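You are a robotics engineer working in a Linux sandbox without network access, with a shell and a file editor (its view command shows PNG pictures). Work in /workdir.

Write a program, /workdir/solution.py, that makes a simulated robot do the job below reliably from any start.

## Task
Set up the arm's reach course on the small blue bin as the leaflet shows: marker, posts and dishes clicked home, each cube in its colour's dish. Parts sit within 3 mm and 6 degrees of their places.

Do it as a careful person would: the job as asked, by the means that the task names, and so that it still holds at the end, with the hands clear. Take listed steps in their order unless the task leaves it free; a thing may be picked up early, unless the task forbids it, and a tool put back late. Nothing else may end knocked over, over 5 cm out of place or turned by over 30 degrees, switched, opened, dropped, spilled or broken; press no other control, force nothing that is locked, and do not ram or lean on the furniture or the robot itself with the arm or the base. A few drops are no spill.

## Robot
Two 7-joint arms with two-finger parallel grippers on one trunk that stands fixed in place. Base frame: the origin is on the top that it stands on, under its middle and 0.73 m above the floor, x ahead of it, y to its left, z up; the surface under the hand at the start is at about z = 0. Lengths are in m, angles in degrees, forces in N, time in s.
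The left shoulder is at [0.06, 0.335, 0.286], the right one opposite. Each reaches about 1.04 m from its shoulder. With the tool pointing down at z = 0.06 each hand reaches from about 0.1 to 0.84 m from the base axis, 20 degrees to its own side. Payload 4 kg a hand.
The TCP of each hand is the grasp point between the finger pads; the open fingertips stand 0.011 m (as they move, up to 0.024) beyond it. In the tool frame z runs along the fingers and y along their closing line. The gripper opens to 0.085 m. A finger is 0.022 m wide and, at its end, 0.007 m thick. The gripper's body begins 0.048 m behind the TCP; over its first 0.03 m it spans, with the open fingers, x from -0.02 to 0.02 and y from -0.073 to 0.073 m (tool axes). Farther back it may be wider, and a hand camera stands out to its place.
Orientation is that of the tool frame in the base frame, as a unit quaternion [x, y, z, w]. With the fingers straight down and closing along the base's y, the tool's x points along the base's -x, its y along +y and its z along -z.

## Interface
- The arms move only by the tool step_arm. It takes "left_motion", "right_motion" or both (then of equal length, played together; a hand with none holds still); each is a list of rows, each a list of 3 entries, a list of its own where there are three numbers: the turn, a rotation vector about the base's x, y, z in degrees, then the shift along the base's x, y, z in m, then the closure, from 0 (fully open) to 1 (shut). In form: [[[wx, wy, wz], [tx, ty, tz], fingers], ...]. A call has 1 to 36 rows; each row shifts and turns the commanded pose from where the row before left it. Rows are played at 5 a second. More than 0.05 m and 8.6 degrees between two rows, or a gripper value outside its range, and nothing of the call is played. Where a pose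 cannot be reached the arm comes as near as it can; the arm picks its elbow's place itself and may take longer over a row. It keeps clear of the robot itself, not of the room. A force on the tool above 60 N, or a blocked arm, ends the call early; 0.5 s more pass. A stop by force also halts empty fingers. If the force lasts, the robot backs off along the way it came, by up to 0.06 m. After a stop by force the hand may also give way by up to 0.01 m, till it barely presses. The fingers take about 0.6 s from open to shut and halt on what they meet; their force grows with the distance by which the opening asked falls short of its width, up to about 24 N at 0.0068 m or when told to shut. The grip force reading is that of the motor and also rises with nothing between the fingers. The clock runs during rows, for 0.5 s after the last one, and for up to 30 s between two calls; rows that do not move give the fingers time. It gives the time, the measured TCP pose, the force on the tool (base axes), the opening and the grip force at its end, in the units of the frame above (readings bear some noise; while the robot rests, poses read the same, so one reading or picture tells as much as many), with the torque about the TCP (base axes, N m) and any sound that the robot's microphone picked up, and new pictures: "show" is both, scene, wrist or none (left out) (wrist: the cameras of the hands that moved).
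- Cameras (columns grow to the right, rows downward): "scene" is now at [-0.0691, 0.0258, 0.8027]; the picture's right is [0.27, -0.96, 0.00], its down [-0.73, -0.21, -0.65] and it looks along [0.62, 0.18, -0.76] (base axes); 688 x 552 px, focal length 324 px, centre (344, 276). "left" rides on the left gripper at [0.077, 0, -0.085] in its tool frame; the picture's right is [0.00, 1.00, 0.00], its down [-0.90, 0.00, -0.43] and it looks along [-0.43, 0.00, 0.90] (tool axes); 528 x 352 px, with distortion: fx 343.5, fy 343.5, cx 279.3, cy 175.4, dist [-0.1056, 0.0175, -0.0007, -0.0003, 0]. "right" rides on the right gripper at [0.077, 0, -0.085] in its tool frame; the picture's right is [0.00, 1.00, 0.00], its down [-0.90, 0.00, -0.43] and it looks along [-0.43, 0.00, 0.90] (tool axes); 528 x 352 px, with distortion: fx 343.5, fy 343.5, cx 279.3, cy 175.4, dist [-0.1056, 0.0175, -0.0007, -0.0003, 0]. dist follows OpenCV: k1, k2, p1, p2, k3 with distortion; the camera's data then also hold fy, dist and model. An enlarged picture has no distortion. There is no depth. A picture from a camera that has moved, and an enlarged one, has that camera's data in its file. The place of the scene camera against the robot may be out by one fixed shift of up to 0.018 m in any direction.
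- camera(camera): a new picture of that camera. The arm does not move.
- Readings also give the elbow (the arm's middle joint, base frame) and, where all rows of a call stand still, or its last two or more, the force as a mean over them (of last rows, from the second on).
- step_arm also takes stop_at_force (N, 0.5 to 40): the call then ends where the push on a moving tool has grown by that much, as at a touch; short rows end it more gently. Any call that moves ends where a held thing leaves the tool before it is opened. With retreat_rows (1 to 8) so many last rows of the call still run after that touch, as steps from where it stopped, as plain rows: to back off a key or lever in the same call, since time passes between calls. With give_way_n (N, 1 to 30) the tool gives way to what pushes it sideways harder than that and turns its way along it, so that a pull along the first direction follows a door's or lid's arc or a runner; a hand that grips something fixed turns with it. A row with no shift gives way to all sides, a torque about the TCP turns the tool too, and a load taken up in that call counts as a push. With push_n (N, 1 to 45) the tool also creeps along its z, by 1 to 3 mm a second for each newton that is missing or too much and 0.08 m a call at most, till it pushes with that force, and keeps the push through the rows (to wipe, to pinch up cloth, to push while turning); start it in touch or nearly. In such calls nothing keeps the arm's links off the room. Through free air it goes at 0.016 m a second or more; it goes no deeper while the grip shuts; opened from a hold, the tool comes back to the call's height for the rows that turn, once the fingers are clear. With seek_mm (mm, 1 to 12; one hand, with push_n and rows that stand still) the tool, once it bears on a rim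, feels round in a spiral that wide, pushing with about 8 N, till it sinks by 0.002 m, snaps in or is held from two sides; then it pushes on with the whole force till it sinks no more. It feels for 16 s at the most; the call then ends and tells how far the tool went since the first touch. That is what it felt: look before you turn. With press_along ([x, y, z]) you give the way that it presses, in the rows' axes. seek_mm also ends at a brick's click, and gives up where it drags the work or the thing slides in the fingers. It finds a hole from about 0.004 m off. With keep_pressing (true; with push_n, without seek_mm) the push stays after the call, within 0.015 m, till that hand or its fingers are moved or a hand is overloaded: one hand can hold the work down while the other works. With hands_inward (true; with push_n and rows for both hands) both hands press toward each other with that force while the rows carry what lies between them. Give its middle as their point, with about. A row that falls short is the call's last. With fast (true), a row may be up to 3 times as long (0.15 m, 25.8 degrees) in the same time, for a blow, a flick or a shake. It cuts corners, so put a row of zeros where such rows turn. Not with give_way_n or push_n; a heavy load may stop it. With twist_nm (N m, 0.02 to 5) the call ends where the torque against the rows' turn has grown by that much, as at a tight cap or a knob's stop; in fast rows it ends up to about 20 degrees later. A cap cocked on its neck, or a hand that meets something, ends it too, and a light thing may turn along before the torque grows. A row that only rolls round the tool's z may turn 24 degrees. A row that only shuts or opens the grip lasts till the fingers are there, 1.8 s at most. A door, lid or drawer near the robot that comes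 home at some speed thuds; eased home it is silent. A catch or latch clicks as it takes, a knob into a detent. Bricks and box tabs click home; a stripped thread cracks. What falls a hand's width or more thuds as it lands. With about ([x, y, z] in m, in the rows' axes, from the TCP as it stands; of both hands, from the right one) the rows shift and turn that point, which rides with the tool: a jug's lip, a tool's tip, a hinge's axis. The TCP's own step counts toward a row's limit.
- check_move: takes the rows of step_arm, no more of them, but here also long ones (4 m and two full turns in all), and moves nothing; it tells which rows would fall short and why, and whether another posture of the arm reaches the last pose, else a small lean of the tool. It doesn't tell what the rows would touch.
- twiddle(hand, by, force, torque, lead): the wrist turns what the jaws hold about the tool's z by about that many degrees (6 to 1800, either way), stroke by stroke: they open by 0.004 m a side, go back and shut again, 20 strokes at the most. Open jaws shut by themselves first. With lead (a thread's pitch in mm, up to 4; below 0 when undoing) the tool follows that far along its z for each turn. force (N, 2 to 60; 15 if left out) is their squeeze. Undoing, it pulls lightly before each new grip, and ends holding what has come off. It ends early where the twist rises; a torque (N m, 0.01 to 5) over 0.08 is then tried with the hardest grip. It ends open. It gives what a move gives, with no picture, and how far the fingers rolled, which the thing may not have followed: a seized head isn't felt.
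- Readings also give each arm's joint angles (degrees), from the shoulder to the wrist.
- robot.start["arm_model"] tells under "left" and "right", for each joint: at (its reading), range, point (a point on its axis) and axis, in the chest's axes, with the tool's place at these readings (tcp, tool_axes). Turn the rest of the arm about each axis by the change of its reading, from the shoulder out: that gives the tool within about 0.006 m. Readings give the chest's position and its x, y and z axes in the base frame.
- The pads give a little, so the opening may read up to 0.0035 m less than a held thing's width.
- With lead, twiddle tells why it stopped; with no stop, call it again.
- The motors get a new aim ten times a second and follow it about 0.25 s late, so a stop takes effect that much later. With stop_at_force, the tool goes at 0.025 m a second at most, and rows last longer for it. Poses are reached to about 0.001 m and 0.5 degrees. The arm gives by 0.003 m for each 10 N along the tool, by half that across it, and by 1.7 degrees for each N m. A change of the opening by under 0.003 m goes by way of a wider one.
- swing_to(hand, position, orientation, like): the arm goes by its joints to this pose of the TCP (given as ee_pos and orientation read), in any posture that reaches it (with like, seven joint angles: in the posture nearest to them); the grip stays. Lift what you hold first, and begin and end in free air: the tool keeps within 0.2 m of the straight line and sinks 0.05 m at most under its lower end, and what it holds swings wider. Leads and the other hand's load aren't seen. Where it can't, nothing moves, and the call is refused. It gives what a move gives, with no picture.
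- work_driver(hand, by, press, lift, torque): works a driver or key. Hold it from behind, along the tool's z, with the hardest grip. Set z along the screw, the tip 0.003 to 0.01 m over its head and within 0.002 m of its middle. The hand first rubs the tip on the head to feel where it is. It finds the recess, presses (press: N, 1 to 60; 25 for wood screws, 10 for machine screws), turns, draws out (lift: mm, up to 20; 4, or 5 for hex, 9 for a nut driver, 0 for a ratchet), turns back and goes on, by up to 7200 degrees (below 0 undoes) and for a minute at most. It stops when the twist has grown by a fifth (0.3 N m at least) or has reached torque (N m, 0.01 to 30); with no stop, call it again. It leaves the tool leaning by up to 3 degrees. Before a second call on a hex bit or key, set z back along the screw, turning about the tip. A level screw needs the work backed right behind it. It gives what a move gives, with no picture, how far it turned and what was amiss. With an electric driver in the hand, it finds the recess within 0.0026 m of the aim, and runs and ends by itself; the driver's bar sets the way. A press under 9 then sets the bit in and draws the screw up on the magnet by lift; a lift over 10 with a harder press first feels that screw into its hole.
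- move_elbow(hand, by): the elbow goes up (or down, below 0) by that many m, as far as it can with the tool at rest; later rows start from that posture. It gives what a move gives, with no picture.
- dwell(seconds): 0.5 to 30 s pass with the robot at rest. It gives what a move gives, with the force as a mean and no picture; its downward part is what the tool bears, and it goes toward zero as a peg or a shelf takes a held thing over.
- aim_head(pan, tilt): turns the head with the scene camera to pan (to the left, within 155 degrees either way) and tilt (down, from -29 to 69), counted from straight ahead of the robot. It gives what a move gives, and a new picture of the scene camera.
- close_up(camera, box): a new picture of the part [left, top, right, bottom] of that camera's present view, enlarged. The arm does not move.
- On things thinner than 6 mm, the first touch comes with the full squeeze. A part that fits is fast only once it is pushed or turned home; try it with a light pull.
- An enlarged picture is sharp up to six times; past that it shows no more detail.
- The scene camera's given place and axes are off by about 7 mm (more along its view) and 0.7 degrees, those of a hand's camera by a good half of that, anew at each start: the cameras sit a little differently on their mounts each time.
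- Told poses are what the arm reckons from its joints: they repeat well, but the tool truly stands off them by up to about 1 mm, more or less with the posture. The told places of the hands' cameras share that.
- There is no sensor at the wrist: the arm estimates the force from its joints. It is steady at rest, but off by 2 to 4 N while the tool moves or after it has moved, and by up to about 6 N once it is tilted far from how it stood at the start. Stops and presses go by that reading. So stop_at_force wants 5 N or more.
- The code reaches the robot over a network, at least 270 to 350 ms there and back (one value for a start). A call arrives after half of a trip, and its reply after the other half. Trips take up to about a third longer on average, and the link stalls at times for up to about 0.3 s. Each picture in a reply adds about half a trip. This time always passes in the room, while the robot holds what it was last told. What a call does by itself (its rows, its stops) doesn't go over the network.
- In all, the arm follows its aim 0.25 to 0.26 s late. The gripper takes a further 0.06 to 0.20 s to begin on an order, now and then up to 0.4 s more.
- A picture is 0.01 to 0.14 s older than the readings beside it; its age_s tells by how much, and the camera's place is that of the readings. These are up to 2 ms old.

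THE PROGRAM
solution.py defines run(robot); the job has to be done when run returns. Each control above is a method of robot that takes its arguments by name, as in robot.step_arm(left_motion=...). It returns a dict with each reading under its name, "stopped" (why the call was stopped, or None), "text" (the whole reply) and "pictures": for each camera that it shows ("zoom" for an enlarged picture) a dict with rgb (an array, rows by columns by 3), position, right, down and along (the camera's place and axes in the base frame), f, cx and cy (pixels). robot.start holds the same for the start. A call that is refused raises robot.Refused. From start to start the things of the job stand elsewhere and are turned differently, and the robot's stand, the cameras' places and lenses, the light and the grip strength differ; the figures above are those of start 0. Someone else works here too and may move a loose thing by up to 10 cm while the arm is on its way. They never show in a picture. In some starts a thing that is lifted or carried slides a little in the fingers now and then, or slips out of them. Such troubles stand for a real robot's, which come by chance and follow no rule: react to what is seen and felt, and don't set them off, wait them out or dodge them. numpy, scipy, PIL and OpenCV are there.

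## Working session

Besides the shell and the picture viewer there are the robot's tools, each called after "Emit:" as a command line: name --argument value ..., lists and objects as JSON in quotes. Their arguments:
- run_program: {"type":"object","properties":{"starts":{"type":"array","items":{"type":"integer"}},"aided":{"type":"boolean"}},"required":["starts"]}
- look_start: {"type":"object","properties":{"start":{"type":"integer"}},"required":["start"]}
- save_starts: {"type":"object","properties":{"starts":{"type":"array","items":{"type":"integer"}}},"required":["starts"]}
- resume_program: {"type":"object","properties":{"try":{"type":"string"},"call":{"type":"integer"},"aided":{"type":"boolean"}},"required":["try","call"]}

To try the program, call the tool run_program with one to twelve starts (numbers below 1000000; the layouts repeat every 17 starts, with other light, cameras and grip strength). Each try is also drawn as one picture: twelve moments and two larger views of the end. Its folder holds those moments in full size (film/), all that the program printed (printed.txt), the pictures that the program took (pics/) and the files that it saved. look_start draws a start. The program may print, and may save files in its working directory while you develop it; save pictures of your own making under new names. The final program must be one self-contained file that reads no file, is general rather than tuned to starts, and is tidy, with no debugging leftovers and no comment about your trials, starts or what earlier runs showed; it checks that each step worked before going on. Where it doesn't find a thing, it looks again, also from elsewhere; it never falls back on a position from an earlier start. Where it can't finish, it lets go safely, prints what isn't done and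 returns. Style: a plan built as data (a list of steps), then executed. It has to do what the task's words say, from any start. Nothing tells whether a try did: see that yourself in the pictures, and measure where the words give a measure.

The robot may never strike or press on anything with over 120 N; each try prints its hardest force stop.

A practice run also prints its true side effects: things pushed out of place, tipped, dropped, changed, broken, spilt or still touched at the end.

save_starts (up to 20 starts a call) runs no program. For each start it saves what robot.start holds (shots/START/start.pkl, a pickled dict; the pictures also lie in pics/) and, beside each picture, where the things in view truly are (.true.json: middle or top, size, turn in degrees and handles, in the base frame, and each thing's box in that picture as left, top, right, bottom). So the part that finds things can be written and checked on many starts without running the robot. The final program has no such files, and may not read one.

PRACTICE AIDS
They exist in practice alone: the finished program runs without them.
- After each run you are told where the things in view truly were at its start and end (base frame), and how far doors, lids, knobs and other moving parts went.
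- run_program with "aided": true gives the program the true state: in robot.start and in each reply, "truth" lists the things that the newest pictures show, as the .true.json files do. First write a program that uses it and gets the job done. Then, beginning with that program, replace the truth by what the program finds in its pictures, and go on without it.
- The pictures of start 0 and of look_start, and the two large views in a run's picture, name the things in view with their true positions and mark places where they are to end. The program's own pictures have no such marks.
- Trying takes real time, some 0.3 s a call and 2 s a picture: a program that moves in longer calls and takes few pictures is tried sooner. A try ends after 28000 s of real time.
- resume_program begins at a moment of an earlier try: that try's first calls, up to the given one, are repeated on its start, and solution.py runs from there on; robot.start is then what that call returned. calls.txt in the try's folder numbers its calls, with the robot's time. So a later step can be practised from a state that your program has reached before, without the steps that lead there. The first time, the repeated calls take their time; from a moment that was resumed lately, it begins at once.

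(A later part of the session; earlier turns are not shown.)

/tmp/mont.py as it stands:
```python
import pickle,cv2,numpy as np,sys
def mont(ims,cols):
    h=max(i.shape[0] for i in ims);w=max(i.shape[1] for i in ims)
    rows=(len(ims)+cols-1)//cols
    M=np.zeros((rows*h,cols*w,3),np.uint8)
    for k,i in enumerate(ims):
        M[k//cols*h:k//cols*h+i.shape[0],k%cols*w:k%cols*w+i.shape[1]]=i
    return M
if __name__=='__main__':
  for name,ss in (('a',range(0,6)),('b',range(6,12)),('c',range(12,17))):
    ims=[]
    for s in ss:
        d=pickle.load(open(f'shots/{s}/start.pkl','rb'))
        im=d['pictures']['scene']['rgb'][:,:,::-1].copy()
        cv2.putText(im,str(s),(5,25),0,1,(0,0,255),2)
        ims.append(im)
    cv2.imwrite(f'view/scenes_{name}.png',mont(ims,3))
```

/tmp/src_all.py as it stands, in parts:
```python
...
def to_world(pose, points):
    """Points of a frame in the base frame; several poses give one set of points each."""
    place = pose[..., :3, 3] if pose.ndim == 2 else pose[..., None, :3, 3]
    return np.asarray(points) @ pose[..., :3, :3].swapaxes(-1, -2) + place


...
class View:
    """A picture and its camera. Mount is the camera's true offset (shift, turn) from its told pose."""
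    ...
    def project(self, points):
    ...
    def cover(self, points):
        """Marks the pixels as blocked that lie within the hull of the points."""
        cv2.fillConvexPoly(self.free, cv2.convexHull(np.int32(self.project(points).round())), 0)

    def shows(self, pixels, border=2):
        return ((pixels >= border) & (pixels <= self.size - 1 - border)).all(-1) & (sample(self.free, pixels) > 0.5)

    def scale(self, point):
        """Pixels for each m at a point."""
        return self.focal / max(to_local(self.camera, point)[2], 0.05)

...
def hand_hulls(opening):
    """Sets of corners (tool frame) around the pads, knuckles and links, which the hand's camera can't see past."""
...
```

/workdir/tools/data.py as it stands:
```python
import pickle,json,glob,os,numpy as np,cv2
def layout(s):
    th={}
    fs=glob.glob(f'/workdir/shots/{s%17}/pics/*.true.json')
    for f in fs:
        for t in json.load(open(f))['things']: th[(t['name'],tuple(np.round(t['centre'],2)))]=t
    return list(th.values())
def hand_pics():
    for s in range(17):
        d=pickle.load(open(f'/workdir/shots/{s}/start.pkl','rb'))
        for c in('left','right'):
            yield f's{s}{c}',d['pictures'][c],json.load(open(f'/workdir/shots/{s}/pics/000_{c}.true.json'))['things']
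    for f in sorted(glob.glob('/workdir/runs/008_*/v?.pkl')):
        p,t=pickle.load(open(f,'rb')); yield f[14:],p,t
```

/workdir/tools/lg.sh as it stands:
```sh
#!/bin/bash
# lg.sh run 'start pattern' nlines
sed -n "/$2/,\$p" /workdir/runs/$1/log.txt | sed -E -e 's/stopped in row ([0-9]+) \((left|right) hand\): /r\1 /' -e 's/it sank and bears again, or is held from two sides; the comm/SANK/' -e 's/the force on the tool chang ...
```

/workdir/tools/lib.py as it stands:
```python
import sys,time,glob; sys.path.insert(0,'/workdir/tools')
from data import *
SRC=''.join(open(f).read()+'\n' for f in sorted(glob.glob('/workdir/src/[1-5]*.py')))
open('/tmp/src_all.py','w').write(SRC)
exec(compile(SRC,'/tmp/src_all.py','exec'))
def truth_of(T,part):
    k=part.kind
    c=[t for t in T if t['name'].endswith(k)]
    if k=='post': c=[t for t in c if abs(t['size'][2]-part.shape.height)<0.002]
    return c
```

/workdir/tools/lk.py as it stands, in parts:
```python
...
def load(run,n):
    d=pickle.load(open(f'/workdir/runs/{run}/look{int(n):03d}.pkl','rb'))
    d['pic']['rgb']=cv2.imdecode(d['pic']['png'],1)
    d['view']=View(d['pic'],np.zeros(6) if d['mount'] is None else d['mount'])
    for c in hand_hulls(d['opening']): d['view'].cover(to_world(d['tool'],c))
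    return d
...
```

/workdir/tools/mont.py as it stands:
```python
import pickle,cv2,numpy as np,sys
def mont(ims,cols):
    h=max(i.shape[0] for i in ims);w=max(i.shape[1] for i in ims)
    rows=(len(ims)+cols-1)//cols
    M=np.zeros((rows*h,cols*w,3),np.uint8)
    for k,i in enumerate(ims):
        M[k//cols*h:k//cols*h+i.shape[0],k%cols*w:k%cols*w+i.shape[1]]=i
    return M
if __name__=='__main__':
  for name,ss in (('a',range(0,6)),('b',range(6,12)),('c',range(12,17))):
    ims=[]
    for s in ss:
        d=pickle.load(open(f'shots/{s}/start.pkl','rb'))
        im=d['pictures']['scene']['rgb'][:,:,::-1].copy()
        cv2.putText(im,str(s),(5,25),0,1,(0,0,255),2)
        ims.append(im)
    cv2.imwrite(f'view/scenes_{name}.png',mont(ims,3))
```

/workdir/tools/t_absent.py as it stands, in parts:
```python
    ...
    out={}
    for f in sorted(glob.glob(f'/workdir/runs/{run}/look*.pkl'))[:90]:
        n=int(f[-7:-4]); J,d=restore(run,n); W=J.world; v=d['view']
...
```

```bash
cd /workdir && tools/lg.sh 010_start0 'put in the yellow cube' 50 170
```

```text
 866.0 == put in the yellow cube #342 cpu42
 866.0  move yellow cube left lean30 cost1.2 spare16 
[104] 875.9    aim ok s0.88 at[0.92,0.281,0.016] err[-0.7,-0.5,-0.5] tilt0.0/0 dyaw1 moved [-0.9,-1.5,0.0]
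[105] 880.6    aim ok s0.88 at[0.921,0.281,0.016] err[0.0,-0.7,-0.5] tilt0.0/0 dyaw0 moved [0.7,-0.2,0.0]
 884.8    closed 0.0313 23.7 [1.1,1.2,2.4]
[106] 884.8    noted [0.34] z-0.3 trim0.00 t-e[-0.0,0.3,0.5] tilt0.0/0
[107] 891.1    plate True 4 [-2.2,-0.5,-0.0] -0.05 z0.1330
 891.1    grip [0.24,0.25,0.25] slid0.0 t-e[0.1,-0.1,-0.3] tilt0.2/0
 891.1    base yellow dish True [0.88] [0.1,0.1] at[0.583,0.137,0.173] err[-0.9,-1.0,-0.1] tilt0.1/0
[108] 896.1    plate True 4 [-0.0,-0.2,0.0] -0.00 z0.1330
 896.1    grip [0.23,0.21,0.13] slid0.0 t-e[-0.1,0.2,0.3] tilt0.2/0
 896.1    base yellow dish False [0.36] [0.1,0.1] at[0.583,0.137,0.173] err[-0.9,-1.1,-0.1] tilt0.1/0
 900.4    #358 {s5} r7 STOP heard None [] F [0.8,0.8,1.4] w 0.0313
 900.4    pressed yellow cube False vs goal [0.5,-0.2,0.4]
[109] 900.4    grip [0.27,0.26,0.24] slid0.0 t-e[0.6,0.2,-0.5] tilt0.3/0
[110] 905.2    plate True 5 [-0.3,0.0,-0.0] -0.02 z0.1330
 905.2    sits yellow cube False [0.18] [0.7,0.3] at[0.583,0.137,0.194] err[0.3,-0.3,0.4] tilt0.3/0 dyaw1
[111] 916.7    plate True 6 [0.7,0.7,0.0] 0.05 z0.1330
 916.7    sits yellow cube False [0.23] [0.7,0.3] at[0.584,0.137,0.194] err[1.1,0.4,0.4] tilt0.3/0 dyaw1
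[112] 934.0    plate True 9 [-0.9,0.1,0.0] -0.04 z0.1331
 934.0    sits yellow cube False [0.44] [0.7,0.3] at[0.583,0.137,0.194] err[0.1,0.5,0.5] tilt0.3/0 dyaw1
 934.0    LOST yellow cube score0.00
[113] 940.0  move yellow cube left lean30 cost1.3 spare16 
[114] 951.0    aim ok s0.85 at[0.881,0.341,0.016] err[-0.5,-0.3,-0.5] tilt0.0/0 dyaw1 moved [3.5,-2.5,0.0]
[115] 955.8    aim ok s0.93 at[0.882,0.341,0.016] err[-0.2,-0.3,-0.5] tilt0.0/0 dyaw-1 moved [0.3,0.1,0.0]
 960.8    closed 0.0313 24.2 [0.6,2.2,3.5]
[116] 960.8    noted [0.9] z0.7 trim0.00 t-e[-0.3,-0.0,0.5] tilt0.0/0
[117] 966.7    plate True 10 [1.2,-0.5,-0.0] 0.03 z0.1330
 966.7    grip [0.56,0.51,0.51] slid0.0 t-e[-0.4,0.3,0.3] tilt0.2/0
 966.7    base yellow dish True [0.49] [0.3,0.2] at[0.584,0.138,0.173] err[-0.0,-0.4,-0.1] tilt0.2/0
 971.6    #384 {s8} r7 STOP heard None [] F [1.2,0.6,4.3] w 0.0313
 971.6 !! SETBACK the hand was stopped on its way
 990.8  move yellow cube left lean10 cost0.5 spare16 
[118] 994.7    aim ok s0.97 at[0.412,-0.053,0.016] err[-0.7,-1.2,-0.5] tilt0.0/0 dyaw-1 moved [-0.3,-0.9,0.0]
[119] 999.5    aim ok s1.00 at[0.412,-0.053,0.016] err[-0.8,-1.4,-0.5] tilt0.0/0 dyaw-1 moved [-0.1,-0.2,0.0]
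1003.7    closed 0.0308 24.5 [2.0,1.9,2.0]
[120]1003.7    noted [0.97] z-0.4 trim0.00 t-e[-1.3,-0.4,0.5] tilt0.0/0
[121]1009.2    plate True 9 [-0.2,-0.2,0.0] 0.01 z0.1330
1009.2    grip [0.91,0.92,0.92] slid-1.1 t-e[-0.5,-0.3,0.3] tilt0.2/0
1009.2    base yellow dish True [0.54] [0.7,1.0] at[0.584,0.137,0.173] err[0.2,-0.5,-0.1] tilt1.0/0
1014.2    #404 {s8} r6 STOP heard None [] F [1.7,1.2,2.8] w 0.0308
1014.2 !! SETBACK the hand was stopped on its way
1033.3  move yellow cube left lean10 cost0.3 spare16 
[122]1035.8    aim ok s0.94 at[0.775,0.307,0.016] err[-0.0,-1.2,-0.5] tilt0.0/0 dyaw-1 moved [0.4,0.1,0.0]
[123]1040.7    aim ok s0.94 at[0.775,0.307,0.016] err[0.1,-1.2,-0.5] tilt0.0/0 dyaw-0 moved [0.1,-0.1,0.0]
1045.3    closed 0.0308 23.8 [1.5,3.3,1.1]
[124]1045.3    noted [0.82] z-0.4 trim0.00 t-e[-0.7,0.5,0.5] tilt0.0/0
[125]1052.3    plate True 9 [-0.0,-0.2,-0.0] 0.01 z0.1330
1052.3    grip [0.93,0.93,0.93] slid0.0 t-e[-0.4,-0.5,-0.5] tilt0.0/0
1052.3    base yellow dish True [0.55] [0.4,1.1] at[0.584,0.137,0.173] err[-0.1,-1.0,-0.1] tilt1.1/0
```

```bash
cd /workdir && tools/lg.sh 010_start1 'put in the start marker' 200 170 | grep -v ' plate True'
```

```text
 100.7 == put in the start marker #33 cpu14
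 100.7  move start marker right lean30 cost4.9 spare16 
[012][013][014][015] 149.4 calibrated right [-1.7,-2.2,1.1] [ 0.09  0.36 -0.53] plate [0.5898 0.2304 0.1337] 45.12
[016] 155.4    aim ok s0.88 at[0.699,0.039,0.015] err[-1.3,-0.1,0.0] tilt0.0/0 moved [-0.7,0.5,0.0]
[017] 159.8    LOST start marker score0.88
 159.8    aim REPLAN s0.00 at[0.699,0.039,0.015] err[69.7,12.9,-1.0] tilt0.0/90 moved [0.0,0.0,0.0]
[018][019][020] 175.3    LOST start marker score0.51
 175.3  move start marker right lean138 cost16.5 spare20 SIDE [ 0.46 -0.08  0.03]
[021] 188.9    aim ok s0.81 at[0.628,0.027,0.016] err[-0.7,1.3,0.0] tilt90.0/90 moved [-0.5,0.0,0.0]
[022] 193.4    aim ok s0.81 at[0.628,0.027,0.016] err[-1.0,0.8,0.0] tilt90.0/90 moved [-0.2,-0.5,0.0]
 197.1    closed 0.0327 23.0 [-1.2,0.6,0.0]
 211.4    #69 {s5} r6 the force on the tool changed by as much as was asked; the  heard None [] F [-2.6,0.0,0.8] w 0.0327
 215.1  move start marker left lean-60 cost6.6 spare16 
[023] 235.4    aim ok s0.69 at[0.456,-0.071,0.016] err[-0.1,-0.6,-0.2] tilt90.0/90 moved [-4.6,1.8,0.0]
[024] 239.9    aim ok s0.69 at[0.456,-0.07,0.016] err[-0.1,-0.5,-0.2] tilt90.0/90 moved [0.0,0.1,0.0]
 244.3    closed 0.0314 23.0 [-0.8,0.6,-0.3]
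[025] 244.3    noted [0.64] z0.3 trim0.64 t-e[-0.2,-0.6,-0.0] tilt90.0/90
 258.5    grip [0.28,0.55,0.77] slid-17.6 t-e[-0.0,0.0,17.9] tilt0.2/1
 263.2    grip [0.74,0.71,0.71] slid0.0 t-e[-1.1,-0.0,18.5] tilt0.1/1
 269.8    #91 {s17} None heard snap [] F [-2.1,1.7,7.8] w 0.0314
 270.9    pressed start marker True vs goal [-0.9,0.5,-18.4]
 274.4    #94 {s17} r8 STOP heard None [] F [-1.3,1.7,1.8] w 0.0314
 274.4    pressed start marker True vs goal [-0.9,0.5,-18.5]
 278.5    sits start marker True [0.44] [0.4,0.5] at[0.688,0.195,0.136] err[1.3,-0.9,0.2] tilt0.5/0
 278.5 == put in the yellow post #97 cpu24
 278.5  move yellow post left lean-30 cost1.2 spare16 
[029] 286.1    aim ok s0.88 at[0.387,0.339,0.025] err[1.0,-0.3,0.0] tilt0.0/0 moved [0.9,0.8,0.0]
[030] 290.6    aim ok s0.88 at[0.387,0.338,0.025] err[0.6,-1.0,0.0] tilt0.0/0 moved [-0.4,-0.7,0.0]
 294.3    closed 0.0149 22.8 [0.0,1.6,0.2]
[031] 294.3    noted [0.81] z0.1 trim0.00 t-e[-2.0,-0.1,0.0] tilt0.0/0
 301.3    grip [0.83,0.87,0.83] slid0.0 t-e[-2.1,0.2,0.9] tilt0.3/0
 306.0    grip [0.77,0.76,0.77] slid0.0 t-e[-1.4,0.2,1.0] tilt0.3/0
 310.7    #114 {s17} r9 STOP heard None [] F [-0.2,0.8,0.6] w 0.0149
 310.7    pressed yellow post False vs goal [0.6,-0.6,11.5]
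 328.1    #115 {'push_n': 24} None heard None ['[0.0008,0.0006,-0.0007]'] F [-3.1,0.1,6.5] w 0.0149
[034] 328.1    plate False 6 [0.0,0.0,0.0] 0.00 z0.1331
 345.9    #117 {'push_n': 30} None heard None ['[0.0005,0.0,-0.0001]'] F [-0.3,1.3,6.1] w 0.0149
[035] 345.9    plate False 0 [0.0,0.0,0.0] 0.00 z0.1331
 345.9 !! SETBACK the yellow post does not click in
 365.6  move yellow post left lean0 cost0.3 spare16 
[036] 369.9    aim ok s0.86 at[0.469,-0.068,0.025] err[0.2,-1.3,0.0] tilt0.0/0 moved [3.3,0.9,0.0]
[037] 374.4    aim ok s0.86 at[0.469,-0.068,0.025] err[-0.1,-1.1,0.0] tilt0.0/0 moved [-0.3,0.2,0.0]
 378.3    closed 0.0149 22.8 [-1.9,3.0,0.9]
[038] 378.3    noted [0.74] z0.1 trim0.00 t-e[-0.1,-0.4,0.0] tilt0.0/0
[039] 383.8    plate False 6 [0.0,0.0,0.0] 0.00 z0.1331
 390.9    grip [0.76,0.76,0.76] slid0.0 t-e[-0.6,0.3,0.4] tilt0.2/0
 395.6    grip [0.78,0.78,0.79] slid0.0 t-e[-0.2,0.5,0.3] tilt0.1/0
 401.3    #145 {s17} r15 the force on the tool changed by as much as was asked; the  heard snap [] F [0.5,-1.7,-0.2] w 0.0149
 401.3    pressed yellow post True vs goal [-0.6,-1.2,-0.4]
 404.7    #147 {s17} r7 STOP heard None [] F [-1.1,-1.5,-0.4] w 0.0149
 404.7    pressed yellow post True vs goal [-0.5,-0.6,-0.8]
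 408.4    sits yellow post True [0.94] [0.5,1.8] at[0.584,0.139,0.146] err[0.8,-1.2,-0.0] tilt1.8/1
 408.4 == put in the green post #150 cpu28
 408.4  move green post left lean20 cost0.7 spare16 
[044] 415.1    aim ok s0.94 at[0.542,0.033,0.038] err[0.7,-0.3,0.0] tilt0.0/0 moved [1.6,0.8,0.0]
[045] 419.6    aim ok s0.94 at[0.541,0.028,0.038] err[0.1,-4.8,0.0] tilt0.0/0 moved [-0.7,-4.4,0.0]
 423.5    closed 0.0149 23.3 [-1.5,1.8,-0.7]
[046] 423.5    noted [0.38] z0.8 trim0.00 t-e[-5.1,0.8,-0.0] tilt0.0/0
 431.2    grip [0.28,0.65,0.58] slid-12.8 t-e[-4.6,0.4,12.7] tilt0.2/0
 435.5    grip [0.66,0.6,0.48] slid0.0 t-e[-4.3,0.2,12.5] tilt0.2/0
 441.3    #166 {s17} r15 the force on the tool changed by as much as was asked; the  heard None [] F [-1.7,1.0,1.2] w 0.0149
 441.3    pressed green post False vs goal [0.9,-0.3,-0.9]
 447.4    #167 {'push_n': 24} r8 SANK heard snap ['[-0.0025,-0.0047,-0.0123]'] F [-0.7,-0.2,2.4] w 0.0149
 451.8    #170 {s17} r7 STOP heard None [] F [-0.9,-2.0,2.1] w 0.0149
 451.8    pressed green post True vs goal [-1.1,-4.2,-13.2]
 455.7    sits green post True [0.78] [0.4,1.0] at[0.617,0.235,0.153] err[0.7,-0.1,-0.0] tilt1.0/1
 455.7 == put in the orange post #173 cpu30
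 455.7  move orange post left lean10 cost0.6 spare16 
[051] 462.4    aim ok s0.98 at[0.417,0.153,0.045] err[0.2,-0.3,0.0] tilt0.0/0 moved [-0.7,0.9,0.0]
[052] 467.0    aim ok s0.98 at[0.418,0.153,0.045] err[0.6,-0.2,0.0] tilt0.0/0 moved [0.3,0.1,0.0]
 470.7    closed 0.0149 22.8 [-1.2,0.7,-0.7]
[053] 470.7    noted [0.91] z-0.5 trim0.00 t-e[-0.4,0.7,0.0] tilt0.0/0
 476.9    grip [0.87,0.9,0.89] slid0.0 t-e[-0.0,0.3,0.2] tilt0.2/0
 481.6    grip [0.9,0.9,0.9] slid0.0 t-e[-0.2,-0.2,1.6] tilt0.0/0
 486.1    #189 {s17} r9 STOP heard None [] F [-1.5,0.6,0.8] w 0.0149
 486.1    pressed orange post False vs goal [0.3,-0.6,11.3]
 493.0    #190 {'push_n': 24} r8 SANK heard snap ['[-0.0022,0.0008,-0.0122]'] F [-1.9,-0.2,-0.9] w 0.0149
 497.1    #193 {s17} r7 STOP heard None [] F [-1.0,2.5,-0.9] w 0.0149
 497.1    pressed orange post True vs goal [-0.7,0.5,-1.4]
 501.2    sits orange post True [0.93] [0.5,0.7] at[0.52,0.204,0.16] err[0.8,-0.2,0.0] tilt0.7/0
 501.2 == put in the pink post #196 cpu32
 501.2  move pink post left lean10 cost0.3 spare16 
[058] 505.4    aim ok s0.98 at[0.501,0.072,0.052] err[0.4,-1.1,0.0] tilt0.0/0 moved [-0.4,-1.3,0.0]
[059] 509.9    aim ok s0.98 at[0.502,0.072,0.052] err[0.8,-0.7,0.0] tilt0.0/0 moved [0.4,0.4,0.0]
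 513.8    closed 0.0149 22.7 [0.3,0.7,1.0]
[060] 513.8    noted [0.6] z-0.7 trim0.00 t-e[0.4,-0.2,-0.0] tilt0.0/0
 520.0    grip [0.81,0.82,0.81] slid0.0 t-e[1.2,0.9,0.2] tilt0.1/0
 524.7    grip [0.88,0.88,0.86] slid0.0 t-e[0.5,0.3,0.5] tilt0.1/0
 529.0    #212 {s17} r8 STOP heard None [] F [-1.0,0.3,1.6] w 0.0149
 529.0    pressed pink post False vs goal [0.4,-0.7,11.3]
 536.4    #213 {'push_n': 24} r8 SANK heard snap ['[-0.0003,0.0035,-0.012]'] F [-2.3,0.3,1.9] w 0.0149
 540.4    #216 {s17} r6 STOP heard None [] F [-3.3,1.6,-1.2] w 0.0149
 540.4    pressed pink post True vs goal [-1.0,0.3,-1.6]
 544.3    sits pink post True [0.89] [1.0,1.5] at[0.52,0.267,0.167] err[1.3,-1.1,0.0] tilt1.5/2
 544.3 == put in the yellow dish #219 cpu34
 544.3  move yellow dish left lean-10 cost0.6 spare16 
[065] 550.8    aim ok s0.93 at[0.459,0.412,0.012] err[0.8,-1.2,0.0] tilt0.0/0 moved [0.9,0.0,0.0]
[066] 555.2    aim ok s0.93 at[0.459,0.411,0.012] err[0.7,-1.5,0.0] tilt0.0/0 moved [-0.1,-0.4,0.0]
 559.6    closed 0.0525 23.6 [0.7,-1.1,-0.1]
[067] 559.6    noted [0.81] z-0.0 trim-0.67 t-e[-1.5,0.8,-0.0] tilt0.0/0
 568.1    grip [0.76,0.76,0.76] slid-1.2 t-e[-0.8,0.2,0.8] tilt0.3/0
 568.1    base yellow post True [0.94] [0.4,1.5] at[0.583,0.137,0.146] err[0.4,-0.1,-0.0] tilt1.5/0
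 572.9    grip [0.79,0.79,0.79] slid0.0 t-e[-1.1,0.9,1.8] tilt0.3/0
 572.9    base yellow post True [0.61] [2.0,8.2] at[0.583,0.138,0.146] err[0.2,1.2,-0.1] tilt8.2/0
 578.0    #236 {s17} r12 the force on the tool changed by as much as was asked; the  heard None [] F [0.4,1.2,-1.3] w 0.0521
 578.0    pressed yellow dish False vs goal [0.6,3.7,3.9]
 587.6    #237 {'push_n': 24} r8 SANK heard None ['[-0.0008,-0.0023,-0.0349]'] F [0.2,1.5,-1.3] w 0.0568
 605.8    #239 {'push_n': 30} None heard None ['[0.0001,-0.0004,-0.0005]'] F [-0.5,0.8,5.6] w 0.0571
 605.8 !! SETBACK the yellow dish does not click in
 626.8  move yellow dish left lean0 cost0.4 spare16 
[072] 630.9    aim ok s0.94 at[0.408,-0.02,0.012] err[-0.5,-0.1,0.0] tilt0.0/0 moved [-6.0,0.5,0.0]
[073] 635.3    aim ok s0.95 at[0.408,-0.02,0.012] err[-0.4,0.2,0.0] tilt0.0/0 moved [0.0,0.3,0.0]
 639.7    closed 0.0528 22.5 [-0.4,0.4,0.2]
[074] 639.7    noted [0.99] z0.3 trim-0.35 t-e[0.6,0.8,-0.0] tilt0.0/0
 645.6    grip [0.81,0.81,0.81] slid0.0 t-e[0.5,0.1,0.6] tilt0.0/0
 645.6    base yellow post True [0.96] [0.5,1.3] at[0.582,0.129,0.146] err[0.2,-0.4,-0.0] tilt1.3/1
 650.4    grip [0.87,0.87,0.86] slid0.0 t-e[0.0,0.5,0.3] tilt0.0/0
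 650.4    base yellow post True [0.64] [0.7,2.3] at[0.582,0.129,0.146] err[0.4,-0.0,-0.0] tilt2.3/1
 656.0    #263 {s17} r15 the force on the tool changed by as much as was asked; the  heard snap [] F [-0.7,-0.3,2.4] w 0.0528
 656.0    pressed yellow dish True vs goal [-0.1,-0.1,-0.6]
 660.3    sits yellow dish True [0.95] [0.2,1.0] at[0.583,0.128,0.173] err[-0.4,-0.1,-0.0] tilt1.0/0
 660.3 == put in the green dish #266 cpu38
 660.3  move green dish left lean20 cost0.6 spare16 
[078] 666.0    aim ok s1.00 at[0.843,0.282,0.012] err[-0.3,0.1,0.0] tilt0.0/0 moved [0.1,-1.5,0.0]
[079] 670.4    aim ok s1.00 at[0.843,0.282,0.012] err[-0.2,-0.0,0.0] tilt0.0/0 moved [0.0,-0.1,0.0]
 674.9    closed 0.0525 22.8 [-1.3,2.3,-0.4]
[080] 674.9    noted [0.94] z-0.1 trim0.07 t-e[-0.2,-0.3,0.0] tilt0.0/0
 680.4    grip [0.9,0.88,0.88] slid0.0 t-e[-0.2,0.4,-0.7] tilt0.2/0
 680.4    base green post True [0.89] [0.5,0.5] at[0.614,0.225,0.153] err[1.0,-0.2,-0.0] tilt0.5/0
[082] 685.2    plate False 1 [0.0,0.0,0.0] 0.00 z0.1330
 685.2    grip [0.9,0.92,0.91] slid0.0 t-e[-0.2,-0.1,-0.4] tilt0.4/0
 685.2    base green post False [] [0.5,0.5] at[0.614,0.225,0.153] err[1.0,-0.2,-0.0] tilt0.5/0
 691.0    #281 {s17} r16 the force on the tool changed by as much as was asked; the  heard snap [] F [-0.3,2.1,0.2] w 0.0525
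 691.0    pressed green dish True vs goal [1.3,0.7,-0.7]
 694.3    #283 {s17} r7 STOP heard None [] F [-0.8,2.4,2.6] w 0.0525
 694.3    pressed green dish True vs goal [-0.6,-0.1,-1.0]
 698.2    sits green dish True [0.95] [0.5,0.2] at[0.613,0.224,0.187] err[0.1,-0.0,0.0] tilt0.2/1
 698.2 == put in the orange dish #286 cpu39
 698.2  move orange dish left lean10 cost0.4 spare16 
[084] 703.2    aim ok s0.97 at[0.741,0.433,0.012] err[0.2,-0.7,0.0] tilt0.0/0 moved [0.1,-0.6,0.0]
[085] 707.7    aim ok s0.97 at[0.741,0.434,0.012] err[0.3,-0.5,0.0] tilt0.0/0 moved [0.1,0.3,0.0]
 712.1    closed 0.0521 22.8 [1.2,1.2,-1.3]
[086] 712.1    noted [0.96] z0.2 trim-0.18 t-e[-0.8,0.1,0.0] tilt0.0/1
 719.2    grip [0.87,0.89,0.89] slid0.0 t-e[0.1,0.5,0.3] tilt0.1/1
 719.2    base orange post True [0.96] [0.4,0.6] at[0.517,0.193,0.16] err[0.5,0.1,0.0] tilt0.6/0
 724.0    grip [0.92,0.91,0.92] slid0.0 t-e[-0.0,-0.2,0.1] tilt0.1/1
 724.0    base orange post False [] [0.4,0.6] at[0.518,0.193,0.16] err[0.5,0.5,0.0] tilt0.6/0
 729.3    #302 {s17} r13 the force on the tool changed by as much as was asked; the  heard snap [] F [0.4,0.6,3.9] w 0.0521
 729.3    pressed orange dish True vs goal [1.2,0.2,0.1]
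 732.6    #304 {s17} r7 STOP heard None [] F [-0.9,1.7,0.7] w 0.0521
 732.6    pressed orange dish True vs goal [0.1,-0.3,-0.5]
 736.5    sits orange dish True [0.98] [0.4,1.6] at[0.517,0.193,0.201] err[0.2,0.1,0.0] tilt1.6/1
 736.5 == put in the pink dish #307 cpu40
 736.5  move pink dish left lean0 cost0.4 spare16 
[090] 742.9    aim ok s0.93 at[0.677,0.373,0.012] err[-0.0,-0.1,0.0] tilt0.0/0 moved [-0.2,0.7,0.0]
[091] 747.4    aim ok s0.93 at[0.677,0.373,0.012] err[-0.4,-0.0,0.0] tilt0.0/0 moved [-0.4,0.1,0.0]
 751.7    closed 0.0531 22.5 [1.4,0.9,0.0]
[092] 751.7    noted [0.95] z0.1 trim-0.34 t-e[-0.3,0.6,-0.0] tilt0.0/0
 757.3    grip [0.98,0.98,0.98] slid0.0 t-e[-0.5,-0.1,-0.1] tilt0.2/0
 757.3    base pink post True [0.72] [4.4,6.9] at[0.518,0.261,0.167] err[1.3,2.8,-0.2] tilt6.9/1
 762.1    grip [0.9,0.9,0.9] slid0.0 t-e[0.5,0.5,0.4] tilt0.1/0
 762.1    base pink post False [] [4.4,6.9] at[0.518,0.261,0.167] err[1.0,2.9,-0.2] tilt6.9/1
 769.4    pressed pink dish False vs goal [4.8,8.4,-21.0]
 790.4    #325 {'push_n': 24} None heard None ['[0.0034,0.0006,-0.0045]'] F [-3.4,6.5,6.8] w 0.0521
[095] 790.4    plate False 1 [0.0,0.0,0.0] 0.00 z0.1330
```

```bash
cd /workdir && cat tools/lk.py | head -50; OMP_NUM_THREADS=1 python3 tools/lk.py view/a.png 3 1 010_start0 104 106 110 112 114 116; OMP_NUM_THREADS=1 python3 tools/lk.py view/b.png 3 1 010_start1 16 17 25 26 44 45
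```

```text
"""show look pickles: lk.py out cols zoom run n n n ..."""
import sys; sys.path.insert(0,'/workdir/tools')
from lib import *
from mont import mont
def load(run,n):
    d=pickle.load(open(f'/workdir/runs/{run}/look{int(n):03d}.pkl','rb'))
    d['pic']['rgb']=cv2.imdecode(d['pic']['png'],1)
    d['view']=View(d['pic'],np.zeros(6) if d['mount'] is None else d['mount'])
    for c in hand_hulls(d['opening']): d['view'].cover(to_world(d['tool'],c))
    return d
if __name__=='__main__':
    out,cols,zoom,run=sys.argv[1],int(sys.argv[2]),float(sys.argv[3]),sys.argv[4]
    ims=[]
    for n in sys.argv[5:]:
        if '_' in n: run=n; continue
        d=load(run,n); im=d['pic']['rgb'][...,::-1].copy()
        if zoom>1:
            h,w=im.shape[:2]; cw,ch=int(w/zoom),int(h/zoom); x0=279-cw//2; y0=min(h-ch,max(0,235-ch//2))
            im=cv2.resize(im[y0:y0+ch,x0:x0+cw],(w,h),interpolation=cv2.INTER_CUBIC)
        cv2.putText(im,f'{run[-7:]} {n}',(3,14),0,0.5,(0,0,255),1); ims.append(im)
    cv2.imwrite(out,mont(ims,cols))
class _R: Refused=KeyError
def restore(run,n):
    d=load(run,n); s=int(run.split('start')[1])%17
    r=_R(); r.start=pickle.load(open(f'/workdir/shots/{s}/start.pkl','rb'))
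    J=Job(r); W=J.world; H=J.hands; W.stay_high=False; W.plate=d['plate']; W.leaflet=d['leaflet']
    for q in (W.holder,*W.parts.values()):
        q.pose,q.score,q.home=d['parts'][q.name]; q.seated=q.home or q.name in d.get('seated',())
        if q.pose is not None and q.score>SURE: W.table_spots.append(q.middle)
    for a in H.arms: H.state={**H.state,a.side+'_joint angles':np.degrees(a.inverse((d['tool'] if a.side==d['side'] else a.parking)[None])[0][0])}
    a=[a for a in H.arms if a.side==d['side']][0]; a.mount=d['mount']
    H.state.update({a.side+'_ee_pos':d['tool'][:3,3],a.side+'_orientation':Rotation.from_matrix(d['tool'][:3,:3]).as_quat(),a.side+'_grip_width':d['opening']})
    H.select(a)
    if d['held']: H.held,H.grip=W.parts[d['held']],d['grip']
    return J,d
```

View /workdir/view/a.png

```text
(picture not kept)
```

View /workdir/view/b.png

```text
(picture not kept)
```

```bash
cd /workdir && cat tools/lib.py | head -40; OMP_NUM_THREADS=1 python3 - <<'E'
import sys; sys.path.insert(0,'tools')
from lk import *
d=load('010_start0',112)
for t in d['truth']: print(t)
E
head -c 1500 runs/010_start0/calls.txt; ls shots/0 shots/0/pics; du -sh runs
```

```text
import sys,time,glob; sys.path.insert(0,'/workdir/tools')
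from data import *
SRC=''.join(open(f).read()+'\n' for f in sorted(glob.glob('/workdir/src/[1-5]*.py')))
open('/tmp/src_all.py','w').write(SRC)
exec(compile(SRC,'/tmp/src_all.py','exec'))
def truth_of(T,part):
    k=part.kind
    c=[t for t in T if t['name'].endswith(k)]
    if k=='post': c=[t for t in c if abs(t['size'][2]-part.shape.height)<0.002]
    return c
{'name': 'target cube', 'centre': [0.882, 0.341, 0.016], 'size': [0.031, 0.031, 0.031], 'yaw': 38.0, 'tilt': 0, 'foot_top_z': [0.0, 0.031]}
{'name': 'target cube', 'centre': [0.541, 0.49, 0.016], 'size': [0.031, 0.031, 0.031], 'yaw': 64.0, 'tilt': 0, 'foot_top_z': [0.0, 0.031]}
{'name': 'target cube', 'centre': [0.583, 0.137, 0.194], 'size': [0.031, 0.031, 0.031], 'yaw': -136.0, 'tilt': 0, 'foot_top_z': [0.179, 0.21]}
{'name': 'target cube', 'centre': [0.49, 0.429, 0.016], 'size': [0.031, 0.031, 0.031], 'yaw': 125.0, 'tilt': 0, 'foot_top_z': [0.0, 0.031]}
{'name': 'start marker', 'centre': [0.68, 0.168, 0.136], 'size': [0.032, 0.032, 0.03], 'yaw': -90.0, 'tilt': 0, 'foot_top_z': [0.121, 0.151]}
{'name': 'target post', 'centre': [0.584, 0.138, 0.146], 'size': [0.015, 0.015, 0.05], 'yaw': -102.0, 'tilt': 0, 'foot_top_z': [0.121, 0.171]}
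{'name': 'target dish', 'centre': [0.584, 0.138, 0.173], 'size': [0.053, 0.053, 0.024], 'yaw': -65.0, 'tilt': 0, 'foot_top_z': [0.161, 0.185]}
{'name': 'target post', 'centre': [0.616, 0.234, 0.153], 'size': [0.015, 0.015, 0.064], 'yaw': 39.0, 'tilt': 0, 'foot_top_z': [0.121, 0.185]}
{'name': 'target dish', 'centre': [0.616, 0.234, 0.187], 'size': [0.053, 0.053, 0.024], 'yaw': 94.0, 'tilt': 0, 'foot_top_z': [0.175, 0.199]}
{'name': 'target post', 'centre': [0.519, 0.204, 0.16], 'size': [0.015, 0.015, 0.078], 'yaw': 138.0, 'tilt': 0, 'foot_top_z': [0.121, 0.199]}
{'name': 'target dish', 'centre': [0.648, 0.438, 0.012], 'size': [0.053, 0.053, 0.024], 'yaw': -90.0, 'tilt': 0, 'foot_top_z': [0.0, 0.024]}
{'name': 'target post', 'centre': [0.52, 0.269, 0.167], 'size': [0.015, 0.015, 0.092], 'yaw': 55.0, 'tilt': 0, 'foot_top_z': [0.121, 0.213]}
{'name': 'target dish', 'centre': [0.52, 0.269, 0.215], 'size': [0.053, 0.053, 0.024], 'yaw': 38.0, 'tilt': 1, 'foot_top_z': [0.203, 0.227]}
{'name': 'peg plate', 'centre': [0.586, 0.2, 0.125], 'size': [0.132, 0.238, 0.016], 'yaw': 44.0, 'tilt': 0, 'foot_top_z': [0.117, 0.133]}
{'name': 'small bin lid', 'centre': [0.585, 0.203, 0.119], 'size': [0.221, 0.351, 0.018], 'yaw': 44.0, 'tilt': 0, 'foot_top_z': [0.11, 0.128]}
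{'name': 'small bin', 'centre': [0.585, 0.203, 0.063], 'size': [0.214, 0.348, 0.126], 'yaw': 44.0, 'tilt': 0, 'foot_top_z': [0.0, 0.126]}
1 4.2 s swing_to
2 8.5 s swing_to
3 8.9 s camera
4 9.6 s close_up
5 10.3 s close_up
6 13.8 s swing_to
7 14.2 s camera
8 20.5 s swing_to
9 20.8 s camera
10 25.2 s swing_to
11 25.6 s camera
12 28.8 s swing_to
13 29.2 s camera
14 35.3 s swing_to
15 41.0 s swing_to
16 41.3 s camera
17 47.1 s swing_to
18 52.6 s swing_to
19 58.0 s swing_to
20 58.4 s camera
21 63.1 s swing_to
22 63.4 s camera
23 68.9 s swing_to
24 69.3 s camera
25 77.7 s swing_to
26 78.1 s camera
27 83.7 s swing_to
28 84.1 s camera
29 89.3 s swing_to
30 89.7 s camera
31 96.0 s swing_to
32 96.3 s camera
33 102.3 s swing_to
34 106.0 s swing_to
35 106.4 s camera
36 110.5 s swing_to
37 110.9 s camera
38 116.2 s swing_to
39 116.6 s camera
40 123.7 s swing_to
41 124.0 s camera
42 127.8 s swing_to
43 128.1 s camera
44 132.0 s step_arm
45 134.7 s swing_to
46 135.1 s camera
47 139.4 s step_arm
48 139.8 s camera
49 141.9 s step_arm
50 143.9 s step_arm
51 144.2 s camera
52 147.0 s step_arm
53 150.5 s swing_to
54 150.9 s camera
55 155.3 s step_arm
56 155.7 s camera
57 157.3 s step_arm
58 161.1 s step_arm
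59 162.9 s step_arm
60 165.2 s step_arm
61 165.5 s camera
62 167.8 s step_arm
63 170.9 s swing_to
64 172.2 s swing_to
65 172.6 s camera
66 176.7 s step_arm
67 177.0 s camera
68 179.2 s step_arm
69 180.7 s step_arm
70 181.1 s camera
71 183.9 s step_arm
72 185.2 s swing_to
73 186.9 s swing_to
74 187.3 s camera
75 191.9 s step_arm
76 192.3 s camera
77 193.8 s step_arm
78 197.0 s step_arm
79 206.3 s step_arm
80 206.7 s camera
81 20shots/0:
pics
start.pkl

shots/0/pics:
000_left.json
000_left.png
000_left.true.json
000_right.json
000_right.png
000_right.true.json
000_scene.json
000_scene.png
000_scene.true.json
659M	runs
```

```bash
cd /workdir && for d in runs/00[789]* runs/010*; do echo $d $(ls $d/look*.pkl 2>/dev/null | wc -l); done; cat > tools/t_cubes.py <<'E'
import sys; sys.path.insert(0,'/workdir/tools')
from lk import *
def load2(run,n):
    d=pickle.load(open(f'/workdir/runs/{run}/look{int(n):03d}.pkl','rb'))
    d['pic']['rgb']=cv2.imdecode(d['pic']['png'],1)
    d['view']=View(d['pic'],np.zeros(6) if d['mount'] is None else d['mount'])
    for c in hand_hulls(d.get('opening',0.085)): d['view'].cover(to_world(d['tool'],c))
    return d
rows=[]
for run in sorted(glob.glob('/workdir/runs/00[89]_*')+glob.glob('/workdir/runs/010_*')):
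    run=run.split('/')[-1]; tiles={}
    for f in sorted(glob.glob(f'/workdir/runs/{run}/look*.pkl')):
        n=int(f[-7:-4]); d=load2(run,n); v=d['view']
        if d['mount'] is None: continue
        for t in d['truth'] or []:
            if not t['name'].endswith('cube') or t['centre'][2]>0.02: continue
            c=np.array(t['centre']); px=v.project(c)
            if not v.shows(px,20) or np.linalg.norm(c-v.eye)>0.55: continue
            r=int(0.03*v.scale(c)); im=cv2.getRectSubPix(d['pic']['rgb'],(2*r,2*r),tuple(map(float,px)))
            tiles.setdefault(tuple(np.round(c[:2],2)),[]).append(cv2.resize(im[...,::-1],(44,44),interpolation=cv2.INTER_AREA))
    row=[]
    for k,ts in sorted(tiles.items(),key=lambda kv:-len(kv[1]))[:4]:
        ts=[ts[i] for i in np.linspace(0,len(ts)-1,min(len(ts),8)).astype(int)]
        row+=ts+[np.zeros((44,44,3),np.uint8)]*(9-len(ts))
    row+=[np.zeros((44,44,3),np.uint8)]*(36-len(row))
    im=np.hstack(row); cv2.putText(im,run[2:],(1490,30),0,0.4,(0,0,255),1); rows.append(im)
cv2.imwrite('/workdir/view/a.png',np.vstack(rows))
E
OMP_NUM_THREADS=1 python3 tools/t_cubes.py
```

```text
runs/007_start0 0
runs/008_start19 0
runs/008_start20 0
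runs/008_start21 0
runs/008_start22 0
runs/008_start24 0
runs/008_start25 0
runs/009_start0 49
runs/009_start12 132
runs/009_start2 79
runs/009_start6 37
runs/010_start0 133
runs/010_start1 167
runs/010_start12 124
runs/010_start6 126
```

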